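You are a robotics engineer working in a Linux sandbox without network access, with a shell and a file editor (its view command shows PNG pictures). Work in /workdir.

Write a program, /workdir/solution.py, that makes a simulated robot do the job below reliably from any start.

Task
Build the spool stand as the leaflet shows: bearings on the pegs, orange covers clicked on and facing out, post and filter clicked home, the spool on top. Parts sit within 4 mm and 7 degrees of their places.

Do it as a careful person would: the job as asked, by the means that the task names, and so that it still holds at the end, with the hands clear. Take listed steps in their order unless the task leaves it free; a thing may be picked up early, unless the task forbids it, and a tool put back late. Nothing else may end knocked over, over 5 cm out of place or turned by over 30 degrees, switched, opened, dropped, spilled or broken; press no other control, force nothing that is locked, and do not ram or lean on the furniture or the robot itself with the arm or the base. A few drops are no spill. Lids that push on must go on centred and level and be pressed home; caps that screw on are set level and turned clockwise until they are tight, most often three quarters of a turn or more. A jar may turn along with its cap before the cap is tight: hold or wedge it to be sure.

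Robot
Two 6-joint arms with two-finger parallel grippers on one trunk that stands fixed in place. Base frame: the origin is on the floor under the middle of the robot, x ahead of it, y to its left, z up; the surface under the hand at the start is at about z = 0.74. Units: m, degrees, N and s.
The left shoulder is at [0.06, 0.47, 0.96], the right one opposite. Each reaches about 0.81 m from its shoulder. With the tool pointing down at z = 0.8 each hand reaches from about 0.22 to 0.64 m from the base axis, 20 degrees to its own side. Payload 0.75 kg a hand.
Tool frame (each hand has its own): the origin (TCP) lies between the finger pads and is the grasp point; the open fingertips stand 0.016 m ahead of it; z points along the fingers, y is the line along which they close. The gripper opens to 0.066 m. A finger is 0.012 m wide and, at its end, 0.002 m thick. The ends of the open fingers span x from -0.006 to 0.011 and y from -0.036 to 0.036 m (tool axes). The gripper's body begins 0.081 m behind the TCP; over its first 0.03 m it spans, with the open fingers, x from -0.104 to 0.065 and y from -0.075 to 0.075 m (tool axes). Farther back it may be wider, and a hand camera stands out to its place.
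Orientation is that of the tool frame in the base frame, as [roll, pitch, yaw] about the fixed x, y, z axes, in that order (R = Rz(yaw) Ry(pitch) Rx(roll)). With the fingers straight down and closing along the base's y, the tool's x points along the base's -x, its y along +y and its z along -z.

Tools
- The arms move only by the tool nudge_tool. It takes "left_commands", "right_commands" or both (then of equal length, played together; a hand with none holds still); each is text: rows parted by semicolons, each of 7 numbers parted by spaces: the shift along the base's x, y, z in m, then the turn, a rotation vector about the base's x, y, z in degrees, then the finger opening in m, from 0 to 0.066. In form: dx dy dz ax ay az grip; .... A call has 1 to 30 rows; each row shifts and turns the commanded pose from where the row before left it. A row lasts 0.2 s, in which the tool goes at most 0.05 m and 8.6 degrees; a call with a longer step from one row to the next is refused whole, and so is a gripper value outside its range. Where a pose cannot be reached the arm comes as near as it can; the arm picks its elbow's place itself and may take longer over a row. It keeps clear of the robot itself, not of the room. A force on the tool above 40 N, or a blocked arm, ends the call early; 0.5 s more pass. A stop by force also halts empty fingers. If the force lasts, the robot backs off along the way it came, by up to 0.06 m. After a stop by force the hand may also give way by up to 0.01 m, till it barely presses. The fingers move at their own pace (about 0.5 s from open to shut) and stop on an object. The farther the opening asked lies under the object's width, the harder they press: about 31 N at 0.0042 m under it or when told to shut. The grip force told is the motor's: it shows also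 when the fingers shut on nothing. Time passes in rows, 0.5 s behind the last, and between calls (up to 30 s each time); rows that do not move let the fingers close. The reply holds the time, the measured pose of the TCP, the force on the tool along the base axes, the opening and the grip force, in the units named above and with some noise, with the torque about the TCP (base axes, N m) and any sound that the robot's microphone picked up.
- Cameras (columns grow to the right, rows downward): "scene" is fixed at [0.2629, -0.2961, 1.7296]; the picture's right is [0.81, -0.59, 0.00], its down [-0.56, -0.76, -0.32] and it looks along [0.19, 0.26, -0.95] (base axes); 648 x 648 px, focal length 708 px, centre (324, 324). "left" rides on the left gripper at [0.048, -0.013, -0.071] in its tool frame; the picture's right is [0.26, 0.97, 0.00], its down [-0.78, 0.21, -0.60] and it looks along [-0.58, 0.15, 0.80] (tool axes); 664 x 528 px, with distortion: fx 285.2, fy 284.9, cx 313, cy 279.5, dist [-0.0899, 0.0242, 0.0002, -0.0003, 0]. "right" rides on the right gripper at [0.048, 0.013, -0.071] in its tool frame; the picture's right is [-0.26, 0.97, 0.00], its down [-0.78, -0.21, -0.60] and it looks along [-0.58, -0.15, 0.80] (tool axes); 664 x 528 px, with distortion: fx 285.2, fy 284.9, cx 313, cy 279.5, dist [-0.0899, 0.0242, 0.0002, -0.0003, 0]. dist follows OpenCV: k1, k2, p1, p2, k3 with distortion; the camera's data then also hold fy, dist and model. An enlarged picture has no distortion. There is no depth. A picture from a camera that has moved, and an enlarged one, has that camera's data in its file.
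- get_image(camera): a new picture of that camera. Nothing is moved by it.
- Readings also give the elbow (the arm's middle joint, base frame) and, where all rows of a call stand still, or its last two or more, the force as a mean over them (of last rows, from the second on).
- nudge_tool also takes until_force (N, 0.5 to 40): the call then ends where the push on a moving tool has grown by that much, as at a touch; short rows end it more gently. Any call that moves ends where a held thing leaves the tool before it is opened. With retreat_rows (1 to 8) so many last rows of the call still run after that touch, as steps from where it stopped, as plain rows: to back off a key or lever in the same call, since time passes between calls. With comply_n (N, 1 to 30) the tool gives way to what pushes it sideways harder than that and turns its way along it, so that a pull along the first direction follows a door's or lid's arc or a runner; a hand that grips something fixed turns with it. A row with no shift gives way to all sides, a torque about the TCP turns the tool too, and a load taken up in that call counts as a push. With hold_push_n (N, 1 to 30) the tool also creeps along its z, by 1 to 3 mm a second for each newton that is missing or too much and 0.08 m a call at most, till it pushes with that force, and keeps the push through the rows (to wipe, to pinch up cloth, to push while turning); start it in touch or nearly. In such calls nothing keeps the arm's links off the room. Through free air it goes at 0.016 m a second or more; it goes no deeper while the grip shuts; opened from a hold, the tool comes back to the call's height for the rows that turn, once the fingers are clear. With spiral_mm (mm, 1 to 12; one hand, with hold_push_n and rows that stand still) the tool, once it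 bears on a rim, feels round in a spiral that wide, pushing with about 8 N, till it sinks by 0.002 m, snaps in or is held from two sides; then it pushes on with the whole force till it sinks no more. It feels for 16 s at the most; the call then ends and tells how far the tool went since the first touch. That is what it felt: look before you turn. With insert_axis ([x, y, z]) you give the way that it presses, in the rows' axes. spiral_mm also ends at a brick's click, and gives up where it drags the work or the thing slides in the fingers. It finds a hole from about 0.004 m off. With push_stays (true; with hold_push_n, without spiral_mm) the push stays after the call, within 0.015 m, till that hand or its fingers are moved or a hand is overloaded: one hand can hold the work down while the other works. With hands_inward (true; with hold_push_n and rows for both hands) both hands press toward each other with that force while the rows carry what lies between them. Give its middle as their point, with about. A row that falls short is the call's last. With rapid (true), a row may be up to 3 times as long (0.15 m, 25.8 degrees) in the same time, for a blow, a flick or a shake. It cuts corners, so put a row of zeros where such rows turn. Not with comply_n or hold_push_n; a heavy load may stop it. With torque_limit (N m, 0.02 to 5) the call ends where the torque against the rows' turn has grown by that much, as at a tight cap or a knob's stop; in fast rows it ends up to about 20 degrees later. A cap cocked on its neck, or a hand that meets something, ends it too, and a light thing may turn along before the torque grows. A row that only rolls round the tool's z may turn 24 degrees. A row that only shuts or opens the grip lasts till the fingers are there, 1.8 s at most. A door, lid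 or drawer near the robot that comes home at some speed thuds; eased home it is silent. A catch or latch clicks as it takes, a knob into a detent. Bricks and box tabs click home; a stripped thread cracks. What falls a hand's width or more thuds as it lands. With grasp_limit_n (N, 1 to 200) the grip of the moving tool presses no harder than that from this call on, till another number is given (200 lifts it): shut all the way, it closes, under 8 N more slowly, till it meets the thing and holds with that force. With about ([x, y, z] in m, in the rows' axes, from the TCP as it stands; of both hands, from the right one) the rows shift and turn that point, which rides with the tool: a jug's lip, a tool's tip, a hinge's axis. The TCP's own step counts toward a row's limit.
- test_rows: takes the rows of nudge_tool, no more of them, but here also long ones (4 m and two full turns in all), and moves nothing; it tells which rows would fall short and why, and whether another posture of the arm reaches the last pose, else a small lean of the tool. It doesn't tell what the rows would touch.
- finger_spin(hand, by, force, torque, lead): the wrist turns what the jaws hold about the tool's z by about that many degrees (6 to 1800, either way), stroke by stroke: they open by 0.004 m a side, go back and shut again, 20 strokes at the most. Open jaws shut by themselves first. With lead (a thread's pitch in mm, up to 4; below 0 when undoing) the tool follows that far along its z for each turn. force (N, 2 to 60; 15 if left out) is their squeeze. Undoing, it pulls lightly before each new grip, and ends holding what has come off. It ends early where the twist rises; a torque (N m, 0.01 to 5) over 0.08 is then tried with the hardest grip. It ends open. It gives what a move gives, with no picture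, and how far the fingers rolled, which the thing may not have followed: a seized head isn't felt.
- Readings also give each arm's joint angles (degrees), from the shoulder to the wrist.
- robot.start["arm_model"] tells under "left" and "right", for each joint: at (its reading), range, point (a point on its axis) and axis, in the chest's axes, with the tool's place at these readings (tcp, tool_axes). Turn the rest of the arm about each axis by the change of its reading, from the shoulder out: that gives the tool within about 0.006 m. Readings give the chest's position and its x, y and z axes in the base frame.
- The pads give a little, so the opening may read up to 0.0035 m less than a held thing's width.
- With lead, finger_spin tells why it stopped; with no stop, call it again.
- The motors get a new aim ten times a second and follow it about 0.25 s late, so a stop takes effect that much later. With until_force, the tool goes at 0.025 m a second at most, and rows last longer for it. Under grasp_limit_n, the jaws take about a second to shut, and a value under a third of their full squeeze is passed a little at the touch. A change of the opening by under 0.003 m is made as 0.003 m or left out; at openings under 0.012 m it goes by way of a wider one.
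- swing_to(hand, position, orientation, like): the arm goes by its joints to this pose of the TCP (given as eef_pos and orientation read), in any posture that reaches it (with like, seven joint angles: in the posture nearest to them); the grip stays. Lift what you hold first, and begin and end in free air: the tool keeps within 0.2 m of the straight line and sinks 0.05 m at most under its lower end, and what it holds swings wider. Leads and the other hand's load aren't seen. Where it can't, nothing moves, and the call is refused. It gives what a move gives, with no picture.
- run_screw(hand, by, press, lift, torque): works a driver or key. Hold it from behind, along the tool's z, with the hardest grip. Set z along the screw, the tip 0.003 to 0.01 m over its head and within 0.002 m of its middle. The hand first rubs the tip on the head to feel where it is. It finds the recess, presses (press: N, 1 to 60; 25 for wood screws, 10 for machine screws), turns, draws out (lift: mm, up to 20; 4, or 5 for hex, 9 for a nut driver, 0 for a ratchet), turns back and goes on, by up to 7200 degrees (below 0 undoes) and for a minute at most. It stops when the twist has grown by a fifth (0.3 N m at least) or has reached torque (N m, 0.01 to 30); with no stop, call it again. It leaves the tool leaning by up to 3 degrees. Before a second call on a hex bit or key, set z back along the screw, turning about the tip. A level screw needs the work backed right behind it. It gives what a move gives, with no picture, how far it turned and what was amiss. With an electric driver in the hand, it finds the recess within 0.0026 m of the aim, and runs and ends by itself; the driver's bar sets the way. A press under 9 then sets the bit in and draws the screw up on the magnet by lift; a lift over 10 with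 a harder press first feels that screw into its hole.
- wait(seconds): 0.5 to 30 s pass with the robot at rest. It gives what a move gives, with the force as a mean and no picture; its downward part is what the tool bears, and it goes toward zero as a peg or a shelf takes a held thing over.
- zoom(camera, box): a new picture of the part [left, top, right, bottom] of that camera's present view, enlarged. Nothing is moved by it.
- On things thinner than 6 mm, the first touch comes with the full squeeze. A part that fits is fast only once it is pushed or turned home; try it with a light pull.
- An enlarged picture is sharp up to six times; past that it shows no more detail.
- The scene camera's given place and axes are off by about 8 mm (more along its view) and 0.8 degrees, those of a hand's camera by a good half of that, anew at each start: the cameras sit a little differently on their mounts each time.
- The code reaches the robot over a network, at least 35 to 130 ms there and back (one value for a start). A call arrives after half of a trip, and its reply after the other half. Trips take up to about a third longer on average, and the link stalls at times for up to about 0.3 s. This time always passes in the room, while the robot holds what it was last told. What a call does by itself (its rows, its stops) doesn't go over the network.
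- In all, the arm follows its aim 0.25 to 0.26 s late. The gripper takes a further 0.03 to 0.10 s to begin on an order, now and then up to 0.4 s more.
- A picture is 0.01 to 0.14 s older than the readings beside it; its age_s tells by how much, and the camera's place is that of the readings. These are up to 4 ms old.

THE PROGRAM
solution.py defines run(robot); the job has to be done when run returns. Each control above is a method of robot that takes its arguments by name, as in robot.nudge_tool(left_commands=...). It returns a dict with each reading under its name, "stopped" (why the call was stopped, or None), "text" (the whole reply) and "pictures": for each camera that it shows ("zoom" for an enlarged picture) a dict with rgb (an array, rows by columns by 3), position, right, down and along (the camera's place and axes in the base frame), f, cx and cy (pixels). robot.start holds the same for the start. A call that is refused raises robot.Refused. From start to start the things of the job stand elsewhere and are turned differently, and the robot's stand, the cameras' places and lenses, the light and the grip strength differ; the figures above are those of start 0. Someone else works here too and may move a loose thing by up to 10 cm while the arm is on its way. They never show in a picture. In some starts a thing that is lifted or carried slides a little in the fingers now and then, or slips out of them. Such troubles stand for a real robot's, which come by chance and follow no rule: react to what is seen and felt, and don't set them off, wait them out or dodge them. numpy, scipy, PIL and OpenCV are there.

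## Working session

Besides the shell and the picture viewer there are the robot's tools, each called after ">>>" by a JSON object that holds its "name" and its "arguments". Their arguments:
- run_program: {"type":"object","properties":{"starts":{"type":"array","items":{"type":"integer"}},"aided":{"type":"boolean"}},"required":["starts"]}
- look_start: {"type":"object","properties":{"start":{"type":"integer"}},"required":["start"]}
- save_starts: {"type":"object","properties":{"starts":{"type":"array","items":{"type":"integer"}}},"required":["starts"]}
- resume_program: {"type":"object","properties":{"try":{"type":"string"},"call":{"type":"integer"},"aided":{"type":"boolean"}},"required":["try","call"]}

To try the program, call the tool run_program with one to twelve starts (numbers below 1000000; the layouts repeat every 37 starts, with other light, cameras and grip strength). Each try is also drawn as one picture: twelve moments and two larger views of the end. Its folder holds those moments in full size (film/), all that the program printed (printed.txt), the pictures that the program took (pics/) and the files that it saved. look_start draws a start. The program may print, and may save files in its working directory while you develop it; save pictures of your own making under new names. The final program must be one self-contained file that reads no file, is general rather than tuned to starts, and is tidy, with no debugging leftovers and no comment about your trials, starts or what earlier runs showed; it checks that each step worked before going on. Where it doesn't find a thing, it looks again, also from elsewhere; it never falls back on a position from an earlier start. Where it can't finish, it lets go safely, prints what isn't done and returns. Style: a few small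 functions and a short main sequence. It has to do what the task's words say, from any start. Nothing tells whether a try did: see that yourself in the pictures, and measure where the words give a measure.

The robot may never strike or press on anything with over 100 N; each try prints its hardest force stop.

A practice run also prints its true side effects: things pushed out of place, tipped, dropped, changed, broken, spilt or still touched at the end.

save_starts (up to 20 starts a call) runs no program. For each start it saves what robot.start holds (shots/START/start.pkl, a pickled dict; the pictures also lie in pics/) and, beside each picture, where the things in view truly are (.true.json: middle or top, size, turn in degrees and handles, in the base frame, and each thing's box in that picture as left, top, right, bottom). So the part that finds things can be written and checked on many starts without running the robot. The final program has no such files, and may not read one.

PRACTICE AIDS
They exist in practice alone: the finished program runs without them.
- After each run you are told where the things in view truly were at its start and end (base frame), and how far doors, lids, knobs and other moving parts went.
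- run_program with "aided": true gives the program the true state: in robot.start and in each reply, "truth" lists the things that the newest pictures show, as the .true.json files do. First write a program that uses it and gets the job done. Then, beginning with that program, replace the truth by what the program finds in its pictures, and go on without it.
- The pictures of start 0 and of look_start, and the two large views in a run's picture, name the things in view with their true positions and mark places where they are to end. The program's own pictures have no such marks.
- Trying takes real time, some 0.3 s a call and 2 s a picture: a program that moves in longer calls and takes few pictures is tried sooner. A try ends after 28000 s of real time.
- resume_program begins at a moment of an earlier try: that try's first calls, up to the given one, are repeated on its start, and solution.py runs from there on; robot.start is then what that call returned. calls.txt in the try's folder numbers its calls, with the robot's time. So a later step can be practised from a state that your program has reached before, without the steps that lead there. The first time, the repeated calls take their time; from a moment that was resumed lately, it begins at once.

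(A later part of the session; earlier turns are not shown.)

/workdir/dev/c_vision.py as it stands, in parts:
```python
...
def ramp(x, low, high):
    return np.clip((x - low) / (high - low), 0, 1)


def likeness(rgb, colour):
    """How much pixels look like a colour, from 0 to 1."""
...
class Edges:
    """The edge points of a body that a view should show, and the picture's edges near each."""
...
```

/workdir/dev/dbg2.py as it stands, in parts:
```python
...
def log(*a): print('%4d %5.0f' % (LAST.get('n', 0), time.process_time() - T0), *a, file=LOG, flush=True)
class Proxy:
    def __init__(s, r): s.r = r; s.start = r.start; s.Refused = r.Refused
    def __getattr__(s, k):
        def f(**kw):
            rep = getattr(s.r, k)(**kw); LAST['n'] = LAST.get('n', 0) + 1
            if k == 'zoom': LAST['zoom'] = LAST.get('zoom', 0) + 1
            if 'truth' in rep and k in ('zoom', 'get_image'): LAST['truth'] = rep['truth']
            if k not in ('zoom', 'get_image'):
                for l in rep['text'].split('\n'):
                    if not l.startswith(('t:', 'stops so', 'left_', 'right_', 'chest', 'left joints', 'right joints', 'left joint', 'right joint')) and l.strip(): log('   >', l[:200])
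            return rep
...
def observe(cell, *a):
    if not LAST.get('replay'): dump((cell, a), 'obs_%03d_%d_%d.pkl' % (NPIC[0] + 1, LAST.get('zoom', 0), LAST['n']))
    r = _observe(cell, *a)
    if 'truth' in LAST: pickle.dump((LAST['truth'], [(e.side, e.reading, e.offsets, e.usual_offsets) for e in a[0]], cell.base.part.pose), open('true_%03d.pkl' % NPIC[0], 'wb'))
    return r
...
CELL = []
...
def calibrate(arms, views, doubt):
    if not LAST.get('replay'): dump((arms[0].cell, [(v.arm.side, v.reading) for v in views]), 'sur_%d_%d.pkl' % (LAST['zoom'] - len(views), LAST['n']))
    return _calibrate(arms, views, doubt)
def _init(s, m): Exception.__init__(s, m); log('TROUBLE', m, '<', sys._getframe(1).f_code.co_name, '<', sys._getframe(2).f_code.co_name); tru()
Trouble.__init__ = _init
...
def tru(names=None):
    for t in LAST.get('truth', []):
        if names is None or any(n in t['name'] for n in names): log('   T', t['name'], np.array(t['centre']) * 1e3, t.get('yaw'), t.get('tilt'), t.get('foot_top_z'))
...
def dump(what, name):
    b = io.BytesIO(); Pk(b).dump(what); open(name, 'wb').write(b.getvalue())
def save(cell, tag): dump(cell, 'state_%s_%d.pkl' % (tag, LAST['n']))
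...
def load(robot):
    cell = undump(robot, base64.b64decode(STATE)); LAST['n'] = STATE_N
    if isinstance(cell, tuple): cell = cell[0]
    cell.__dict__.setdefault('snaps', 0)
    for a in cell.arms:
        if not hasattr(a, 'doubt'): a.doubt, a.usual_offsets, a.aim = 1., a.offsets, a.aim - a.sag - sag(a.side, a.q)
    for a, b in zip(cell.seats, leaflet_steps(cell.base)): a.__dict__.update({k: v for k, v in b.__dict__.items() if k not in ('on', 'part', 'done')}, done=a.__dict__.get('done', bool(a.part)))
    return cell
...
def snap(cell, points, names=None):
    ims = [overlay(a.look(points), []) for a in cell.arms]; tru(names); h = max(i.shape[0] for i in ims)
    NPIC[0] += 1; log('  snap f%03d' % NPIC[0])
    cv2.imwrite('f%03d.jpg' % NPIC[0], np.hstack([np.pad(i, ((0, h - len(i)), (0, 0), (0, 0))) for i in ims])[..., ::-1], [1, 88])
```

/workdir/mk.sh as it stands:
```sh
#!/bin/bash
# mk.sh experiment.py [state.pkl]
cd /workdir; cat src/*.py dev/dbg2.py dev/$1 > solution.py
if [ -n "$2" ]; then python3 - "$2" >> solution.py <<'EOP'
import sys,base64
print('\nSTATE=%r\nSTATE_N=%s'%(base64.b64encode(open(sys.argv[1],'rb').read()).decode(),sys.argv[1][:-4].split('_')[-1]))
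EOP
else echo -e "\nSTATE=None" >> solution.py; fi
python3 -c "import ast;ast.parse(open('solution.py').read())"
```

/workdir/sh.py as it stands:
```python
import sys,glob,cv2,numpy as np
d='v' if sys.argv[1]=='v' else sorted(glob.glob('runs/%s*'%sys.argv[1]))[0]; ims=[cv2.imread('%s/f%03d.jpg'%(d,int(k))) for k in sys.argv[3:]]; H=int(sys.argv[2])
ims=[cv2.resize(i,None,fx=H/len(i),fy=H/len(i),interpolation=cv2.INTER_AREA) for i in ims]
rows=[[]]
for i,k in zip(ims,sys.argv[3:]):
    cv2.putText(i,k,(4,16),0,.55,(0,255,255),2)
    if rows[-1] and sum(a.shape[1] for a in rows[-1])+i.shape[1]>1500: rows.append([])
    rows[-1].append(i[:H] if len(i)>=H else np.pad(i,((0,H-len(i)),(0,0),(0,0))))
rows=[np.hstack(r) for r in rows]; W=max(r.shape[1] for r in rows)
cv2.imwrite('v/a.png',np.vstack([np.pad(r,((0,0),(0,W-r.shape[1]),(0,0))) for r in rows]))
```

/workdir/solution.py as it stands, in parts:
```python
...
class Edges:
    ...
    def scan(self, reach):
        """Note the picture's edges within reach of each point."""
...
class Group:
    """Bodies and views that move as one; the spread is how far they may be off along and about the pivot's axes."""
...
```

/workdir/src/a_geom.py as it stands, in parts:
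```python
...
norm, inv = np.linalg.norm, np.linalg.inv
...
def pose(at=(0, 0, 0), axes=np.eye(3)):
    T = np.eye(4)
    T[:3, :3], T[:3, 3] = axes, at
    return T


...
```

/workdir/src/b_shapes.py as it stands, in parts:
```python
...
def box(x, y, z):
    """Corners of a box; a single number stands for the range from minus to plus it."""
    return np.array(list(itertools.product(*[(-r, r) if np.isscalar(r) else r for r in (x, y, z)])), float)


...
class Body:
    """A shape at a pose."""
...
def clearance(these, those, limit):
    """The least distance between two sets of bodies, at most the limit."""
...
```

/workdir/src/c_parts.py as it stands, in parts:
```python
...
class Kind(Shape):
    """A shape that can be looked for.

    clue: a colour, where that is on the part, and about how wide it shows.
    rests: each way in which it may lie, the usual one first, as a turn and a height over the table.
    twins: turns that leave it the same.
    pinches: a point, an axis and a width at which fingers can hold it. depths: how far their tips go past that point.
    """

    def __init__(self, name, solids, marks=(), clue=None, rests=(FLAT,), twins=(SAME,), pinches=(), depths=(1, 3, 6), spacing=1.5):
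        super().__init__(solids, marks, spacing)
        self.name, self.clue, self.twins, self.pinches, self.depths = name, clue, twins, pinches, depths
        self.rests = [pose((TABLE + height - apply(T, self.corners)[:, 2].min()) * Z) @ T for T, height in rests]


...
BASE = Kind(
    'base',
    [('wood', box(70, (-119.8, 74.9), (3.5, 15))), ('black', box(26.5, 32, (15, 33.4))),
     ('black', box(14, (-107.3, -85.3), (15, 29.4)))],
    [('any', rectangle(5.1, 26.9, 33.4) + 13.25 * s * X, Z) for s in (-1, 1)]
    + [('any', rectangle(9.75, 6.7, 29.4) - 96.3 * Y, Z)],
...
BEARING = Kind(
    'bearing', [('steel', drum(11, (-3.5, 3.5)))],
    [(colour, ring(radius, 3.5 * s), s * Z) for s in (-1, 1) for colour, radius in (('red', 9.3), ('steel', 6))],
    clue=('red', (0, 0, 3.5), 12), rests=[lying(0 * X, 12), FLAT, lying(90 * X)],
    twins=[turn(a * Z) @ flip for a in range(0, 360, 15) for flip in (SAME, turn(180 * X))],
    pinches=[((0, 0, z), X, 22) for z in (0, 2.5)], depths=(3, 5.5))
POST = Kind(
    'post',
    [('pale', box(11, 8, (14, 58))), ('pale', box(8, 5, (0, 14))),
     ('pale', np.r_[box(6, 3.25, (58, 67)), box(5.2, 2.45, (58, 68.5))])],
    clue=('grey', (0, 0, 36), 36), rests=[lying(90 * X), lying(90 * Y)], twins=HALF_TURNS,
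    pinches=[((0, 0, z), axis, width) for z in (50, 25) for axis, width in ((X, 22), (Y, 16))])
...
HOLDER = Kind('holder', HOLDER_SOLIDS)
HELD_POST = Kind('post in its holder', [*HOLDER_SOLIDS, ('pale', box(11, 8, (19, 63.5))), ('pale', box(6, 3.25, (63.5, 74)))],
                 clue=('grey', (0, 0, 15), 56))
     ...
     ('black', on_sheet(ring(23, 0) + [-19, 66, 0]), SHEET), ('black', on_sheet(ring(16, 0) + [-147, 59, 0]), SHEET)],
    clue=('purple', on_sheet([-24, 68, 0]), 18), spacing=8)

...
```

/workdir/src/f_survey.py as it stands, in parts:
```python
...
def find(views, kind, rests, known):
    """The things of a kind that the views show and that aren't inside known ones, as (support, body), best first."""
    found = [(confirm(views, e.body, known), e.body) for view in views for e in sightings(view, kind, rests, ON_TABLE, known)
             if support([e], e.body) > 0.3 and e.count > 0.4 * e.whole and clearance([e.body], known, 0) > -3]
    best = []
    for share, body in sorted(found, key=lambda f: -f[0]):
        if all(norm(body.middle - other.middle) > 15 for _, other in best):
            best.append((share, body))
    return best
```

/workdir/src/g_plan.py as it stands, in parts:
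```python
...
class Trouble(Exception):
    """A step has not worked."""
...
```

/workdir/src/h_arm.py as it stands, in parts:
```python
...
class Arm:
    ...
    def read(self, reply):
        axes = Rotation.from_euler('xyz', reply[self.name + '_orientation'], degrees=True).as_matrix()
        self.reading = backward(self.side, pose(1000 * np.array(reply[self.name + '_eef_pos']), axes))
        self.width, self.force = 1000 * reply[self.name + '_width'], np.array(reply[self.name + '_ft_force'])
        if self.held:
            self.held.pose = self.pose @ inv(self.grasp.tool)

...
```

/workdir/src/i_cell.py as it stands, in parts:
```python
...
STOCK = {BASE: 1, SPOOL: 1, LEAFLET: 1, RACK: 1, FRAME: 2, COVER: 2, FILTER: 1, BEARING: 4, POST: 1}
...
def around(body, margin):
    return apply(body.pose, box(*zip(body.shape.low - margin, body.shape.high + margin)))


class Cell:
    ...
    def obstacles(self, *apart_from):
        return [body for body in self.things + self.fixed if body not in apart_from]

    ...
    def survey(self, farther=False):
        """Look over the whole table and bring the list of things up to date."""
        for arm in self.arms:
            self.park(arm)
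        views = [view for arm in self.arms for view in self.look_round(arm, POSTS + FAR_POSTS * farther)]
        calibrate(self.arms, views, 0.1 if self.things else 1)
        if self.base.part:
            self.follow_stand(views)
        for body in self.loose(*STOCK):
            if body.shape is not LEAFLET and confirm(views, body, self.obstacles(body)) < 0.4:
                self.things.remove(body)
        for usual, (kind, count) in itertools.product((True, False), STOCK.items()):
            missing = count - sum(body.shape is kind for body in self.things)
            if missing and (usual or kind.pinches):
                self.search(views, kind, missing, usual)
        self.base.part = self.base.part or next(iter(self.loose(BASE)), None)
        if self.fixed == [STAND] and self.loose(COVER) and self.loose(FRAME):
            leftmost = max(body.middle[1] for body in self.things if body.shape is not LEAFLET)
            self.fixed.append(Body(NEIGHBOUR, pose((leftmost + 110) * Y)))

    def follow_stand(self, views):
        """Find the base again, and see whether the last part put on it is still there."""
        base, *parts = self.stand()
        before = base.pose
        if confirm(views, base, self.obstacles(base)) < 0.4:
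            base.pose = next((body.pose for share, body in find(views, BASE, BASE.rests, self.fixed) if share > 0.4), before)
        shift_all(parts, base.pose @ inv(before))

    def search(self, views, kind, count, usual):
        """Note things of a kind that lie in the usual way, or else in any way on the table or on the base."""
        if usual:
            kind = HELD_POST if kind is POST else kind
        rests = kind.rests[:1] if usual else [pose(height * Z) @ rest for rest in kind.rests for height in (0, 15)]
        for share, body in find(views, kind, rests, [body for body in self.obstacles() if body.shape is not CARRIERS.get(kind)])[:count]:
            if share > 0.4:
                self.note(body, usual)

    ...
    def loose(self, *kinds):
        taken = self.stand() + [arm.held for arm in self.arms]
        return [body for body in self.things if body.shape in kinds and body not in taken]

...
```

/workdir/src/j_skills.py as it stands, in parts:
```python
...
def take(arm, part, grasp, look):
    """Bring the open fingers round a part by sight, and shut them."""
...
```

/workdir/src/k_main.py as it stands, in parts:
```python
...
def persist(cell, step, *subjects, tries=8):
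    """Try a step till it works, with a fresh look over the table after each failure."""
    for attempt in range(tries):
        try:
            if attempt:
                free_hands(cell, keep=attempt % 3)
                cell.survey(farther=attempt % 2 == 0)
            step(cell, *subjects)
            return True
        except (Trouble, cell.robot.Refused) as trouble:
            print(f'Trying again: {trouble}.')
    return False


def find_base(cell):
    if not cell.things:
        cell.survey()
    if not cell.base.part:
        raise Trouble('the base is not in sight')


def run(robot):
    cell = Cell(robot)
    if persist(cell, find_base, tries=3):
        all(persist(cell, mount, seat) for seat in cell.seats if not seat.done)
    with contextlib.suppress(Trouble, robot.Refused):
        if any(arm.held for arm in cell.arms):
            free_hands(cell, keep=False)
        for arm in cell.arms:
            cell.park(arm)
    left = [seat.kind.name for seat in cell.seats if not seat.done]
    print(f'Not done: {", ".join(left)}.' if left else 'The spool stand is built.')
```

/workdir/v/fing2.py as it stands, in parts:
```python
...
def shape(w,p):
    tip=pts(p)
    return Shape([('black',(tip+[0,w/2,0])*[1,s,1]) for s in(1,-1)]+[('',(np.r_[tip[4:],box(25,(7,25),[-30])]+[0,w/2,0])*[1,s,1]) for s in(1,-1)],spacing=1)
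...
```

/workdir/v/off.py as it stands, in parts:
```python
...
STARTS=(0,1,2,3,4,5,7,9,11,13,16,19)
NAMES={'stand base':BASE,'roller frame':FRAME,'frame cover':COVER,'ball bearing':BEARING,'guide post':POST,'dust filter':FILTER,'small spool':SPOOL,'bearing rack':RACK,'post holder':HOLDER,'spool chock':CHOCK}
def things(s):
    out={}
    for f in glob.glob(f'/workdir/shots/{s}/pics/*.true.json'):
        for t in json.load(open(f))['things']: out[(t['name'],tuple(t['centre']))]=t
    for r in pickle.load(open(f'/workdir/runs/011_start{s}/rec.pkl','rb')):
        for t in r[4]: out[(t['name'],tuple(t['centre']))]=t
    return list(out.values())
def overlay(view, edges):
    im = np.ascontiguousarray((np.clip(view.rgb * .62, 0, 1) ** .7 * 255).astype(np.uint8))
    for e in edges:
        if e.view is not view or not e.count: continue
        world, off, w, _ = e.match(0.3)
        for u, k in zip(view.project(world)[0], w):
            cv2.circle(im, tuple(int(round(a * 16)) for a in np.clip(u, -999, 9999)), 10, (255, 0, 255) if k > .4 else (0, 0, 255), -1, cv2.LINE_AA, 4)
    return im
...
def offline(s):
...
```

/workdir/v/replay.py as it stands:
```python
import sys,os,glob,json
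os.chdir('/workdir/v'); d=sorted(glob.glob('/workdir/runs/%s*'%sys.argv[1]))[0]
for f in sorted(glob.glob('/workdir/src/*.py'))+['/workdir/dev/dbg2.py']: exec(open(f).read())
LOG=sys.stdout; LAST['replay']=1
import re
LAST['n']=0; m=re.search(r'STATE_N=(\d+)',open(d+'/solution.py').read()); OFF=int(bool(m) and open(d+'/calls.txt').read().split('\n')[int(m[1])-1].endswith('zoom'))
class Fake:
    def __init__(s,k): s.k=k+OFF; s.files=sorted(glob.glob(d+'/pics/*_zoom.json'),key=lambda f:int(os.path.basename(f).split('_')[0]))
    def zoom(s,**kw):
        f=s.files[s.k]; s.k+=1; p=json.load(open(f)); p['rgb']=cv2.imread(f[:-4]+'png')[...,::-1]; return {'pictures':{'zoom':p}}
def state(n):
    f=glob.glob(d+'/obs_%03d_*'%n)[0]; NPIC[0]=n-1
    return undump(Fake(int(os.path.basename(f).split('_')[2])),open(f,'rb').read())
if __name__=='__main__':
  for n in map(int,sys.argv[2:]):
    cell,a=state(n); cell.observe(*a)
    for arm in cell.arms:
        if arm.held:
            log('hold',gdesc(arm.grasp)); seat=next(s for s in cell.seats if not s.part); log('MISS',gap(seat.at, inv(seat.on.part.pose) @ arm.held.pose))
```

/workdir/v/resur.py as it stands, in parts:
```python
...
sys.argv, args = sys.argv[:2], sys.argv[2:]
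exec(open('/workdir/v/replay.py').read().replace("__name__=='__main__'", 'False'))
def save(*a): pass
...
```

View /workdir/v/a.png

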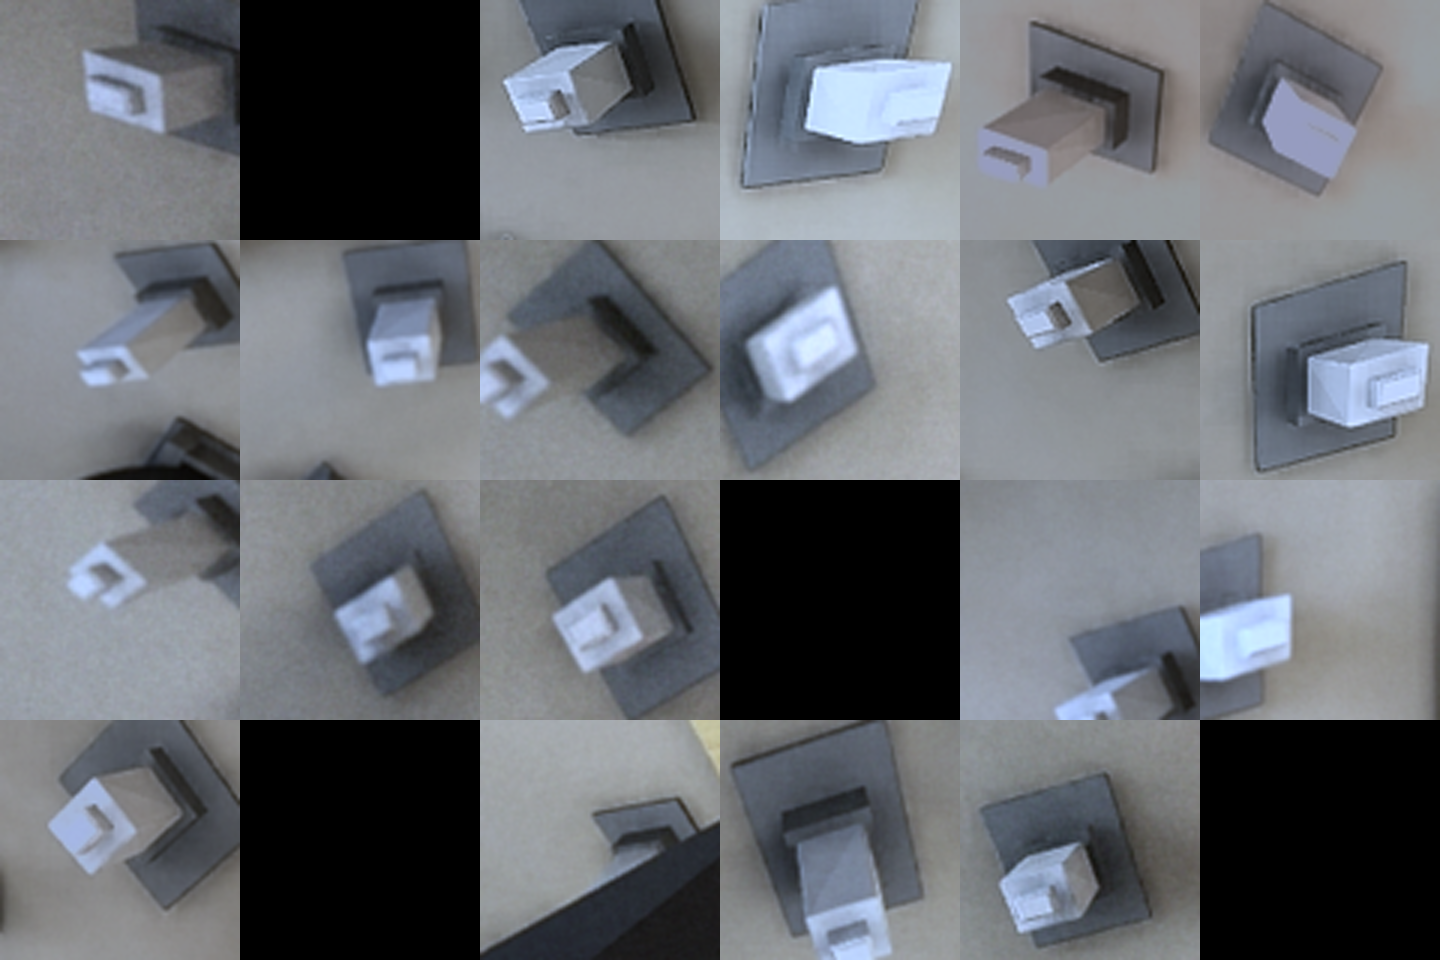

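```bash
cd /workdir && cat > ed.py <<'EOF'
def sub(f, a, b):
    import glob
    f = glob.glob('/workdir/src/%s_*.py' % f)[0]; s = open(f).read(); assert s.count(a) == 1, (f, a, s.count(a)); open(f, 'w').write(s.replace(a, b))
EOF
python3 - <<'EOF'
from ed import sub
sub('d', """            elif colour == 'pale':
                like = ramp(abs(chroma), 0.14, 0.09) * lit
""", """            elif colour == 'pale':
                like = ramp(abs(chroma), 0.14, 0.09) * lit
            elif colour in ('white', 'dull'):
                like = self.likeness('pale') * (ramp(rgb[..., 2], 0.3, 1.35) if colour == 'white' else ramp(rgb[..., 0], 1.3, 0.5))
""")
sub('c', """    [('pale', box(11, 8, (14, 58))), ('pale', box(8, 5, (0, 14))),
     ('pale', np.r_[""", """    [('white', box(11, 8, (14, 58))), ('white', box(8, 5, (0, 14))),
     ('white', np.r_[""")
sub('c', "[('pale', box(25, 25, (0, 5))), ('pale', box(14, 11, (5, 19)))]", "[('dull', box(25, 25, (0, 5))), ('dull', box(14, 11, (5, 19)))]")
sub('c', "('pale', box(11, 8, (19, 63.5))), ('pale', box(6, 3.25, (63.5, 74)))]", "('white', box(11, 8, (19, 63.5))), ('white', box(6, 3.25, (63.5, 74)))]")
sub('j', """    take(arm, part, grasp, lambda reach: cell.observe(
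        [arm], [Group([part], pose(part.middle), [6, 6, 0.5, 0.5, 0.5, 6])], around(part, reach + 3), reach))
""", """    both = [part] + [holder for holder in cell.loose(HOLDER) if norm(holder.pose[:3, 3] - part.pose[:3, 3]) < 15]
    take(arm, part, grasp, lambda reach: cell.observe(
        [arm], [Group(both, pose(part.middle), [6, 6, 0.5, 0.5, 0.5, 6])], np.vstack([around(body, reach + 3) for body in both]), reach))
""")
EOF
cat > v/surv2.py <<'EOF'
exec(open('/workdir/v/off.py').read())
import multiprocessing as mp
_find=find; O=[]
def find(views,kind,rests,known):
    t0=time.time(); f=_find(views,kind,rests,known); kk=POST if kind is HELD_POST else kind
    def err(b):
        c=[(norm(((b.middle if kind is not HELD_POST else b.pose[:3,3])-1e3*np.array(t['centre']))[:2]),t) for t in T if NAMES.get(t['name']) is kk]
        if not c: return '?'
        d,t=min(c,key=lambda o:o[0]); own=b.pose@inv(kind.rests[0]); y=(np.degrees(np.arctan2(own[1,0],own[0,0]))-t['yaw']+45)%90-45
        return '%.0f'%d+('y%.0f'%y if abs(y)>2.5 and d<20 and kind is not BEARING else '')
    O.append(kind.name[:4]+('' if len(rests)==1 else '*')+' '+' '.join('%.2f/%s'%(c,err(b)) for c,b in f[:STOCK[kk]+1])); return f
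def one(s):
    global T
    T=things(s); O.clear(); cell,V=offline(s); t0=time.time(); cell.survey()
    pickle.dump([(b.shape.name,b.pose) for b in cell.things],open(f'v/things{s}.pkl','wb'))
    print(s,'%.0fs'%(time.time()-t0),' | '.join(O),flush=True)
with mp.Pool(2) as p: p.map(one,list(map(int,sys.argv[1:])) or STARTS,1)
EOF
export OMP_NUM_THREADS=1 OPENBLAS_NUM_THREADS=1
cat > v/t1.py <<'EOF'
import sys
sys.argv, args = sys.argv[:2], sys.argv[2:]
exec(open('/workdir/v/replay.py').read().replace("__name__=='__main__'", 'False'))
for n in map(int,args):
    cell,a=state(n); a[1][0].members+=cell.loose(HOLDER); cell.observe(*a)
EOF
python3 v/t1.py 026 13 14 15 16 17 18; python3 sh.py v 330 13 14 15 16 17 18; time python3 v/surv2.py
```

```text
   0     0   fit f013  pos 0.40 hol 0.56 pos[-5.5 1.8 -0. -0.1 -0.3 1. ] R[-3.9 -0.8 -0.9 -0.5 4.2 -0. ]
   0     0   fit f014  pos 0.91 hol 0.84 pos[ 0.2 2. -0. -0.1 0.  1. ] R[ 1.4 0. -1.5 0.2 -0.7 0.1]
   0     1   fit f015  pos 0.51 hol 0.11 pos[-0.3 1.4 0.2 -0.  0.8 9.3] R[ 0.1 -0.  1.  0.8 -0.2 0.1]
   0     1   fit f016  pos 0.86 hol 0.74 pos[ 0.6 2. -0. -0.1 0.  0.2] R[ 1.5 0.3 -2.4 0.5 -1.4 0. ]
   0     1   fit f017  pos 0.54 hol 0.18 pos[-4.2 0.4 0. -0. -0.7 6.8]
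   0     1   fit f018  pos 0.92 hol 0.73 pos[ 0.3 2.7 -0. -0.1 0.  0.8] R[ 1.9 0. -2.5 -0.2 -1.5 0.1]
1 37s base 0.72/6 0.23/501 | spoo 0.53/7 0.22/47 | leaf 0.46/? 0.32/? | rack 0.72/8 0.23/880 | fram 0.69/7 0.68/6 | cove 0.74/6 0.73/6 0.13/746 | filt 0.59/5 | bear 0.46/7 0.45/8 0.44/7 0.43/8 | post 0.58/5
0 46s base 0.72/6 | spoo 0.60/9 0.24/49 | leaf 0.41/? 0.40/? | rack 0.71/2 | fram 0.71/3 0.67/4 | cove 0.78/2 0.65/2 0.18/881 | filt 0.54/8 | bear 0.40/2 0.38/2 0.36/1 0.33/2 | post 0.52/8 | bear* 0.40/2 0.38/2 0.37/2 0.33/3 0.28/12
2 42s base 0.65/5 0.27/337 | spoo 0.66/8 | leaf 0.57/? | rack 0.69/5 0.32/679 | fram 0.77/6 0.77/7 | cove 0.69/4 0.63/5 0.17/407 | filt 0.59/7 | bear 0.38/5 0.35/6 0.34/6 0.31/6 | post 0.56/5 | bear* 0.38/5 0.35/3 0.34/6 0.31/6 0.30/6
3 56s base 0.72/6 0.33/37 | spoo 0.60/8 | leaf 0.59/? 0.41/? | rack 0.74/7 0.22/427 | fram 0.81/8 0.78/5 0.27/21 | cove 0.81/7 0.75/5 0.20/746 | filt 0.54/6 | bear 0.43/8 0.42/6 0.41/9 0.40/5 | post 0.59/6 | bear* 0.43/7 0.42/6 0.41/6 0.40/5 0.34/3
4 48s base 0.73/7 0.21/593 | spoo 0.48/5 0.11/36 | leaf 0.54/? 0.34/? | rack 0.73/9 0.48/37 | fram 0.79/11 0.77/12 0.23/20 | cove 0.51/3 0.46/9 | filt 0.52/4 | bear 0.52/7 0.44/11 0.40/7 0.32/12 | post 0.56/3 0.11/563 | bear* 0.43/8 0.40/11 0.37/7 0.33/12 0.30/18
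5 60s base 0.67/0 0.29/107 | spoo 0.69/0 0.11/23 | leaf 0.58/? 0.28/? | rack 0.71/1 | fram 0.75/2 0.69/1 | cove 0.68/2 0.64/1 0.17/707 | filt 0.60/1 | bear 0.43/2 0.42/2 0.41/2 0.37/2 | post 0.64/1 | bear* 0.44/1 0.43/1 0.43/2 0.38/3 0.33/12
7 88s base 0.70/4 0.22/540 | spoo 0.65/8 0.25/50 | leaf 0.35/? | rack 0.72/7 0.19/449 | fram 0.73/6 0.63/4 | cove 0.77/8 0.63/2 0.18/27 | filt 0.17/5 | bear 0.39/7 0.36/6 0.36/4 0.34/6 0.31/287 | post 0.60/5 0.24/504 | filt* 0.22/6y-7 0.20/18y15 | bear* 0.41/7 0.39/7 0.36/4 0.35/5 0.31/287
9 72s base 0.73/9 0.28/99 | spoo 0.61/11 | leaf 0.56/? 0.36/? | rack 0.73/12 0.59/26 | fram 0.74/17 0.70/10 | cove 0.71/12 0.68/7 0.17/663 | filt 0.70/5 | bear 0.41/12 0.38/12 0.37/13 0.35/12 | post 0.57/6 0.16/623 | bear* 0.38/12 0.37/11 0.37/10 0.37/10 0.29/392
11 72s base 0.71/6 0.09/351 | spoo 0.61/5 0.11/32 | leaf 0.49/? | rack 0.72/10 0.55/27 | fram 0.78/10 0.74/11 | cove 0.72/8 0.65/8 0.17/807 | filt 0.56/4 | bear 0.45/10 0.40/10 0.38/10 0.36/10 | post 0.61/2 | bear* 0.44/9 0.40/9 0.38/10 0.36/8 0.29/18
13 66s base 0.52/5 0.20/388 | spoo 0.66/7 | leaf 0.52/? 0.39/? | rack 0.70/10 | fram 0.80/8 0.75/8 | cove 0.77/7 0.66/6 0.18/741 | filt 0.61/4 | bear 0.40/10 0.40/10 0.40/9 0.38/10 | post 0.57/4 | bear* 0.41/8 0.40/6 0.40/9 0.38/10 0.28/7
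16 76s base 0.73/1 0.11/726 | spoo 0.65/5 | leaf 0.54/? 0.17/? | rack 0.72/3 0.20/509 | fram 0.77/1 0.75/5 | cove 0.71/1 0.67/1 0.25/547 | filt 0.57/2 | bear 0.41/3 0.40/4 0.39/2 0.37/3 | post 0.68/3 0.13/236 | bear* 0.42/2 0.40/4 0.39/2 0.38/2 0.30/15
19 88s base 0.67/7 | spoo 0.66/8 | leaf  | rack 0.72/9 0.55/22 | fram 0.71/6 0.63/3 | cove 0.64/6 0.54/5 0.35/22 | filt 0.56/10 | bear 0.43/8 0.43/9 0.43/9 0.37/9 0.35/171 | post 0.60/8 0.28/426 | bear* 0.44/7 0.44/7 0.43/8 0.37/9 0.36/175
real	6m34.934s
user	12m29.430s
sys	0m6.358s
```

View /workdir/v/a.png

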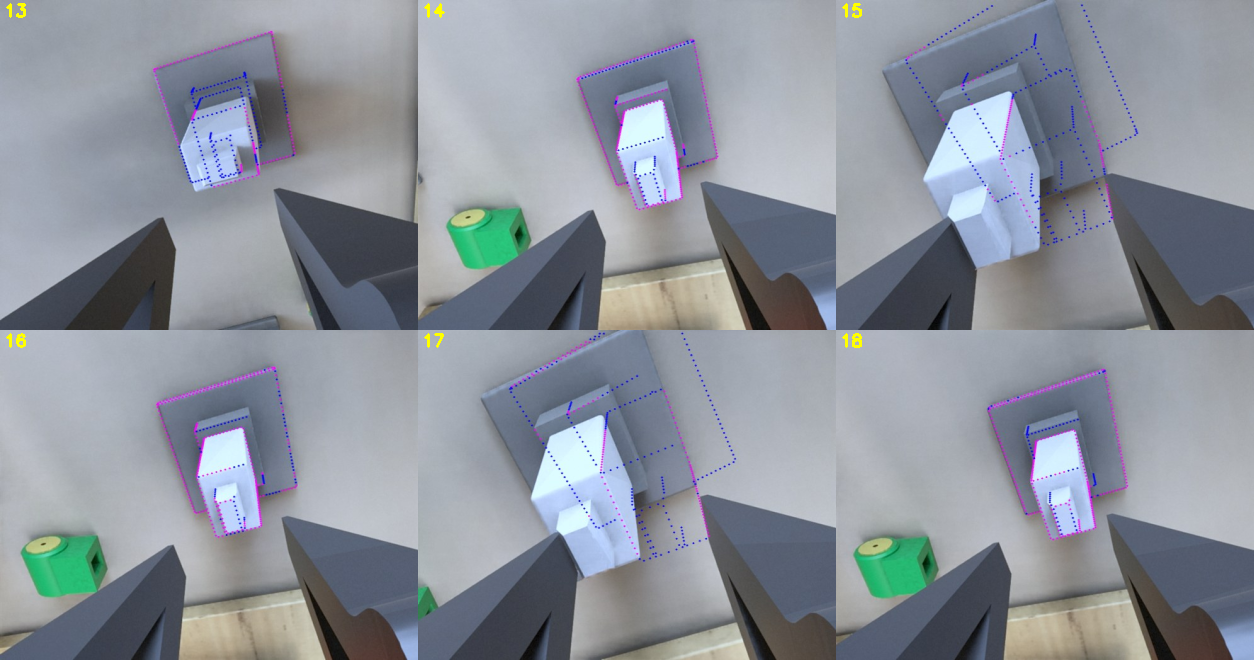

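```bash
cd /workdir && cat > v/vw.py <<'EOF'
exec(open('/workdir/v/off.py').read())
K={k.name:k for k in list(globals().values()) if isinstance(k,Kind)}
ims=[]
for a in sys.argv[1:]:
    s,ks=a.split(':'); cell,V=offline(int(s)); calibrate(cell.arms,V,1); B=[Body(K[n],p) for n,p in pickle.load(open(f'v/things{s}.pkl','rb'))]
    for k in ks: v=V[int(k)]; ims.append(cv2.resize(overlay(v,[e.scan(2) for b in B for e in [Edges(v,b,B)] if e.count]),(500,398),interpolation=cv2.INTER_AREA))
ims+=[ims[0]*0]*(-len(ims)%3)
cv2.imwrite('v/a.png',np.vstack([np.hstack(ims[i:i+3]) for i in range(0,len(ims),3)])[...,::-1])
EOF
export OMP_NUM_THREADS=1 OPENBLAS_NUM_THREADS=1; python3 v/vw.py 7:4567 19:14567
```

```text
(no output)
```

View /workdir/v/a.png

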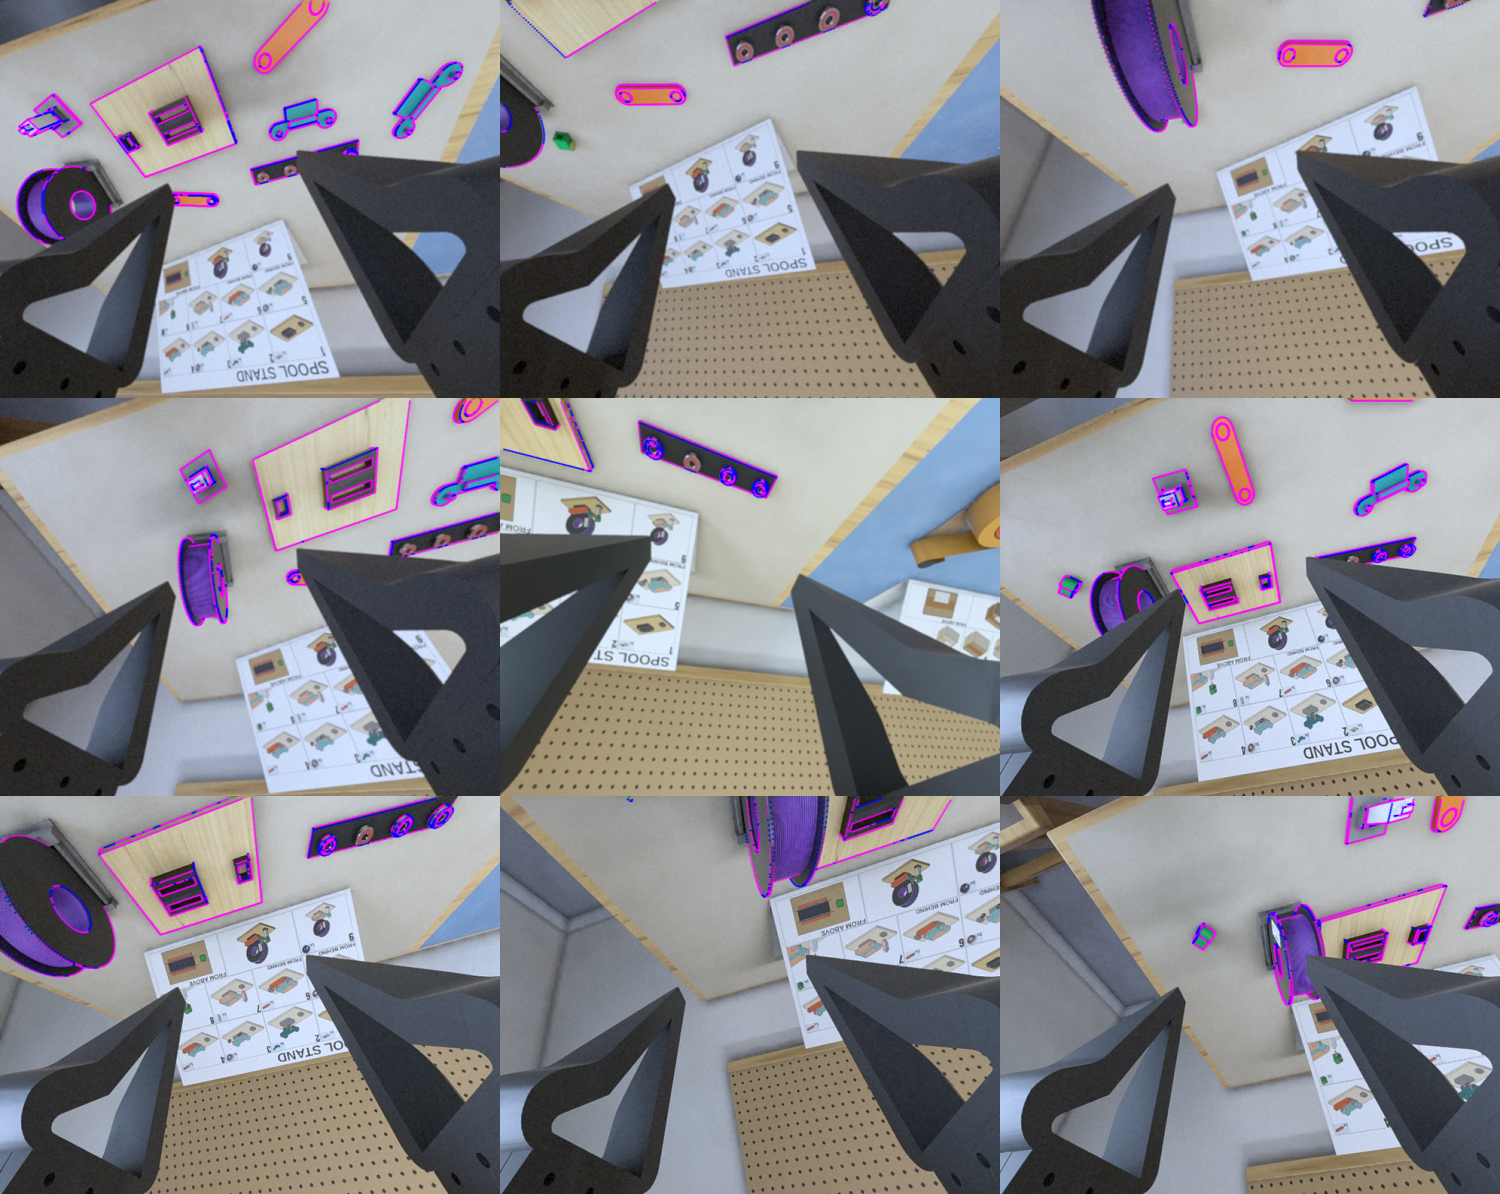

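```bash
cd /workdir && python3 - <<'EOF'
from ed import sub
sub('c', """depths=(1, 3, 6), spacing=1.5):
        super().__init__(solids, marks, spacing)
        self.name, self.clue, self.twins, self.pinches, self.depths = name, clue, twins, pinches, depths
""", """depths=(1, 3, 6),
                 sure=0.4, spacing=1.5):
        super().__init__(solids, marks, spacing)
        self.name, self.clue, self.twins, self.pinches, self.depths, self.sure = name, clue, twins, pinches, depths, sure
""")
sub('c', """go past that point.
""", """go past that point.
    sure: the share of its outline that has to show from afar.
""")
sub('c', "depths=(3, 5.5))", "depths=(3, 5.5), sure=0.28)")
sub('c', "18), spacing=8)", "18), sure=0.28, spacing=8)")
sub('f', "clearance([e.body], known, 0) > -3]", "clearance([e.body], known, 0) > -2 - kind.radius / 15]")
sub('i', "self.obstacles(body)) < 0.4:", "self.obstacles(body)) < body.shape.sure:")
sub('i', "self.obstacles(base)) < 0.4:", "self.obstacles(base)) < BASE.sure:")
sub('i', "self.fixed) if share > 0.4)", "self.fixed) if share > BASE.sure)")
sub('i', "            if share > 0.4:", "            if share > kind.sure:")
sub('i', """            missing = count - sum(body.shape is kind for body in self.things)
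            if missing and (usual or kind.pinches):
                self.search(views, kind, missing, usual)
""", """            if self.missing(kind) and (usual or kind.pinches):
                self.search(views, kind, usual)
""")
sub('i', "for usual, (kind, count) in itertools.product((True, False), STOCK.items()):", "for usual, kind in itertools.product((True, False), STOCK):")
sub('i', "def search(self, views, kind, count, usual):", "def missing(self, kind):\n        return STOCK[kind] - sum(body.shape is kind for body in self.things)\n\n    def search(self, views, kind, usual):")
sub('i', """        if usual:
            kind = HELD_POST if kind is POST else kind
""", """        count, kind = self.missing(kind), HELD_POST if usual and kind is POST else kind
""")
sub('k', """def find_base(cell):
    if not cell.things:
        cell.survey()
    if not cell.base.part:
        raise Trouble('the base is not in sight')
""", """def take_stock(cell):
    if not cell.things:
        cell.survey()
    for kind in filter(cell.missing, STOCK):
        raise Trouble(f'a {kind.name} is not in sight')
""")
sub('k', """    if persist(cell, find_base, tries=3):
""", """    persist(cell, take_stock, tries=3)
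    if cell.base.part:
""")
sub('k', "farther=attempt % 2 == 0", "farther=any(map(cell.missing, STOCK))")
s=open('dev/dbg2.py').read()
s=s.replace("def _init(s, m): Exception.__init__(s, m); log('TROUBLE', m, '<', sys._getframe(1).f_code.co_name, '<', sys._getframe(2).f_code.co_name); tru()",
"""MAXT = [99]
def _init(s, m):
    Exception.__init__(s, m); log('TROUBLE', m, '<', sys._getframe(1).f_code.co_name, '<', sys._getframe(2).f_code.co_name); tru(); MAXT[0] -= 1
    if MAXT[0] == 0: save(CELL[0], 'stop'); snap(CELL[0], None); raise RuntimeError('dev stop')""")
s=s.replace("if not l.startswith(","if 'joints allow' not in l and not l.startswith(")
open('dev/dbg2.py','w').write(s)
for n in (1,2,3,4,6): open('dev/m%d.py'%n,'w').write('MAXT[0] = %d\n'%n)
EOF
ls runs/026_start11/state*; export OMP_NUM_THREADS=1 OPENBLAS_NUM_THREADS=1; python3 v/surv2.py 7 19; ./mk.sh m1.py runs/026_start11/state_survey_854.pkl
```

```text
runs/026_start11/state_done7_826.pkl
runs/026_start11/state_held7_777.pkl
runs/026_start11/state_in7_809.pkl
runs/026_start11/state_survey_1018.pkl
runs/026_start11/state_survey_1067.pkl
runs/026_start11/state_survey_1099.pkl
runs/026_start11/state_survey_854.pkl
runs/026_start11/state_survey_904.pkl
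runs/026_start11/state_survey_935.pkl
runs/026_start11/state_survey_984.pkl
7 53s base 0.70/4 0.22/540 | spoo 0.65/8 0.25/50 | leaf 0.35/? | rack 0.72/7 0.19/449 | fram 0.73/6 0.63/4 | cove 0.77/8 0.63/2 0.18/27 | filt 0.17/5 | bear 0.39/7 0.36/6 0.36/4 0.34/6 0.31/287 | post 0.60/5 0.24/504 | filt* 0.22/6y-7 0.20/18y15
19 54s base 0.67/7 | spoo 0.66/8 | leaf 0.23/? 0.17/? | rack 0.72/9 0.55/22 | fram 0.71/6 0.63/3 | cove 0.64/6 0.54/5 0.35/22 | filt 0.56/10 | bear 0.43/8 0.43/9 0.43/9 0.37/9 0.35/171 | post 0.60/8 0.28/426
```

>>> {"name": "resume_program", "arguments": {"try": "026_start11", "call": 854, "aided": true}}

```text
start 11: the program ran to its end; ended at 1527 s after 77 calls; force stops 0; side effects: none; picture: runs/027_start11/film.png
truly, at the start (base frame, m): stand base middle [0.383, -0.115, 0.756], turned 89.0 degrees; roller frame middle [0.536, 0.338, 0.75], turned 112.0 degrees; ball bearing middle [0.49, 0.225, 0.755], turned -90.0 degrees; ball bearing middle [0.49, 0.173, 0.755], turned -90.0 degrees; roller frame middle [0.552, 0.086, 0.75], turned 94.0 degrees; ball bearing middle [0.49, 0.121, 0.755], turned -90.0 degrees; ball bearing middle [0.49, 0.069, 0.755], turned -90.0 degrees; small spool middle [0.47, -0.326, 0.817], turned -1.0 degrees; frame cover middle [0.392, 0.089, 0.744], turned 51.0 degrees; frame cover middle [0.302, 0.197, 0.744], turned 150.0 degrees; guide post middle [0.301, -0.276, 0.78], turned -96.0 degrees; dust filter middle [0.399, -0.254, 0.751], turned -16.0 degrees; post holder middle [0.301, -0.276, 0.749], turned -96.0 degrees; bearing rack middle [0.49, 0.147, 0.748], turned -90.0 degrees; spool chock middle [0.47, -0.326, 0.75], turned -91.0 degrees
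truly, at the end (base frame, m): stand base middle [0.386, -0.138, 0.756], turned 80.0 degrees; roller frame middle [0.36, -0.154, 0.779], turned -10.0 degrees; ball bearing middle [0.328, -0.105, 0.789], turned 170.0 degrees; ball bearing middle [0.32, -0.149, 0.789], turned -16.0 degrees; roller frame middle [0.367, -0.113, 0.779], turned 170.0 degrees; ball bearing middle [0.399, -0.163, 0.789], turned -7.0 degrees; ball bearing middle [0.406, -0.12, 0.789], turned -23.0 degrees; small spool middle [0.47, -0.326, 0.817], turned -1.0 degrees; frame cover middle [0.369, -0.103, 0.788], turned 170.0 degrees; frame cover middle [0.358, -0.164, 0.788], turned -10.0 degrees; guide post middle [0.458, -0.151, 0.79], turned -100.0 degrees; spool chock middle [0.47, -0.326, 0.75], turned -91.0 degrees; bearing rack middle [0.489, 0.147, 0.748], turned -90.0 degrees; post holder middle [0.301, -0.276, 0.749], turned -95.0 degrees; leaflet middle [0.759, -0.11, 0.873], turned -108.0 degrees
  ~~~~~~~^^^^^^^^^^^^^^^^^^^^^^^^^^^^^^^^^
  File "solution.py", line 1551, in _init
    if MAXT[0] == 0: save(CELL[0], 'stop'); snap(CELL[0], None); raise RuntimeError('dev stop')
                                                                 ^^^^^^^^^^^^^^^^^^^^^^^^^^^^^^
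RuntimeError: dev stop
```

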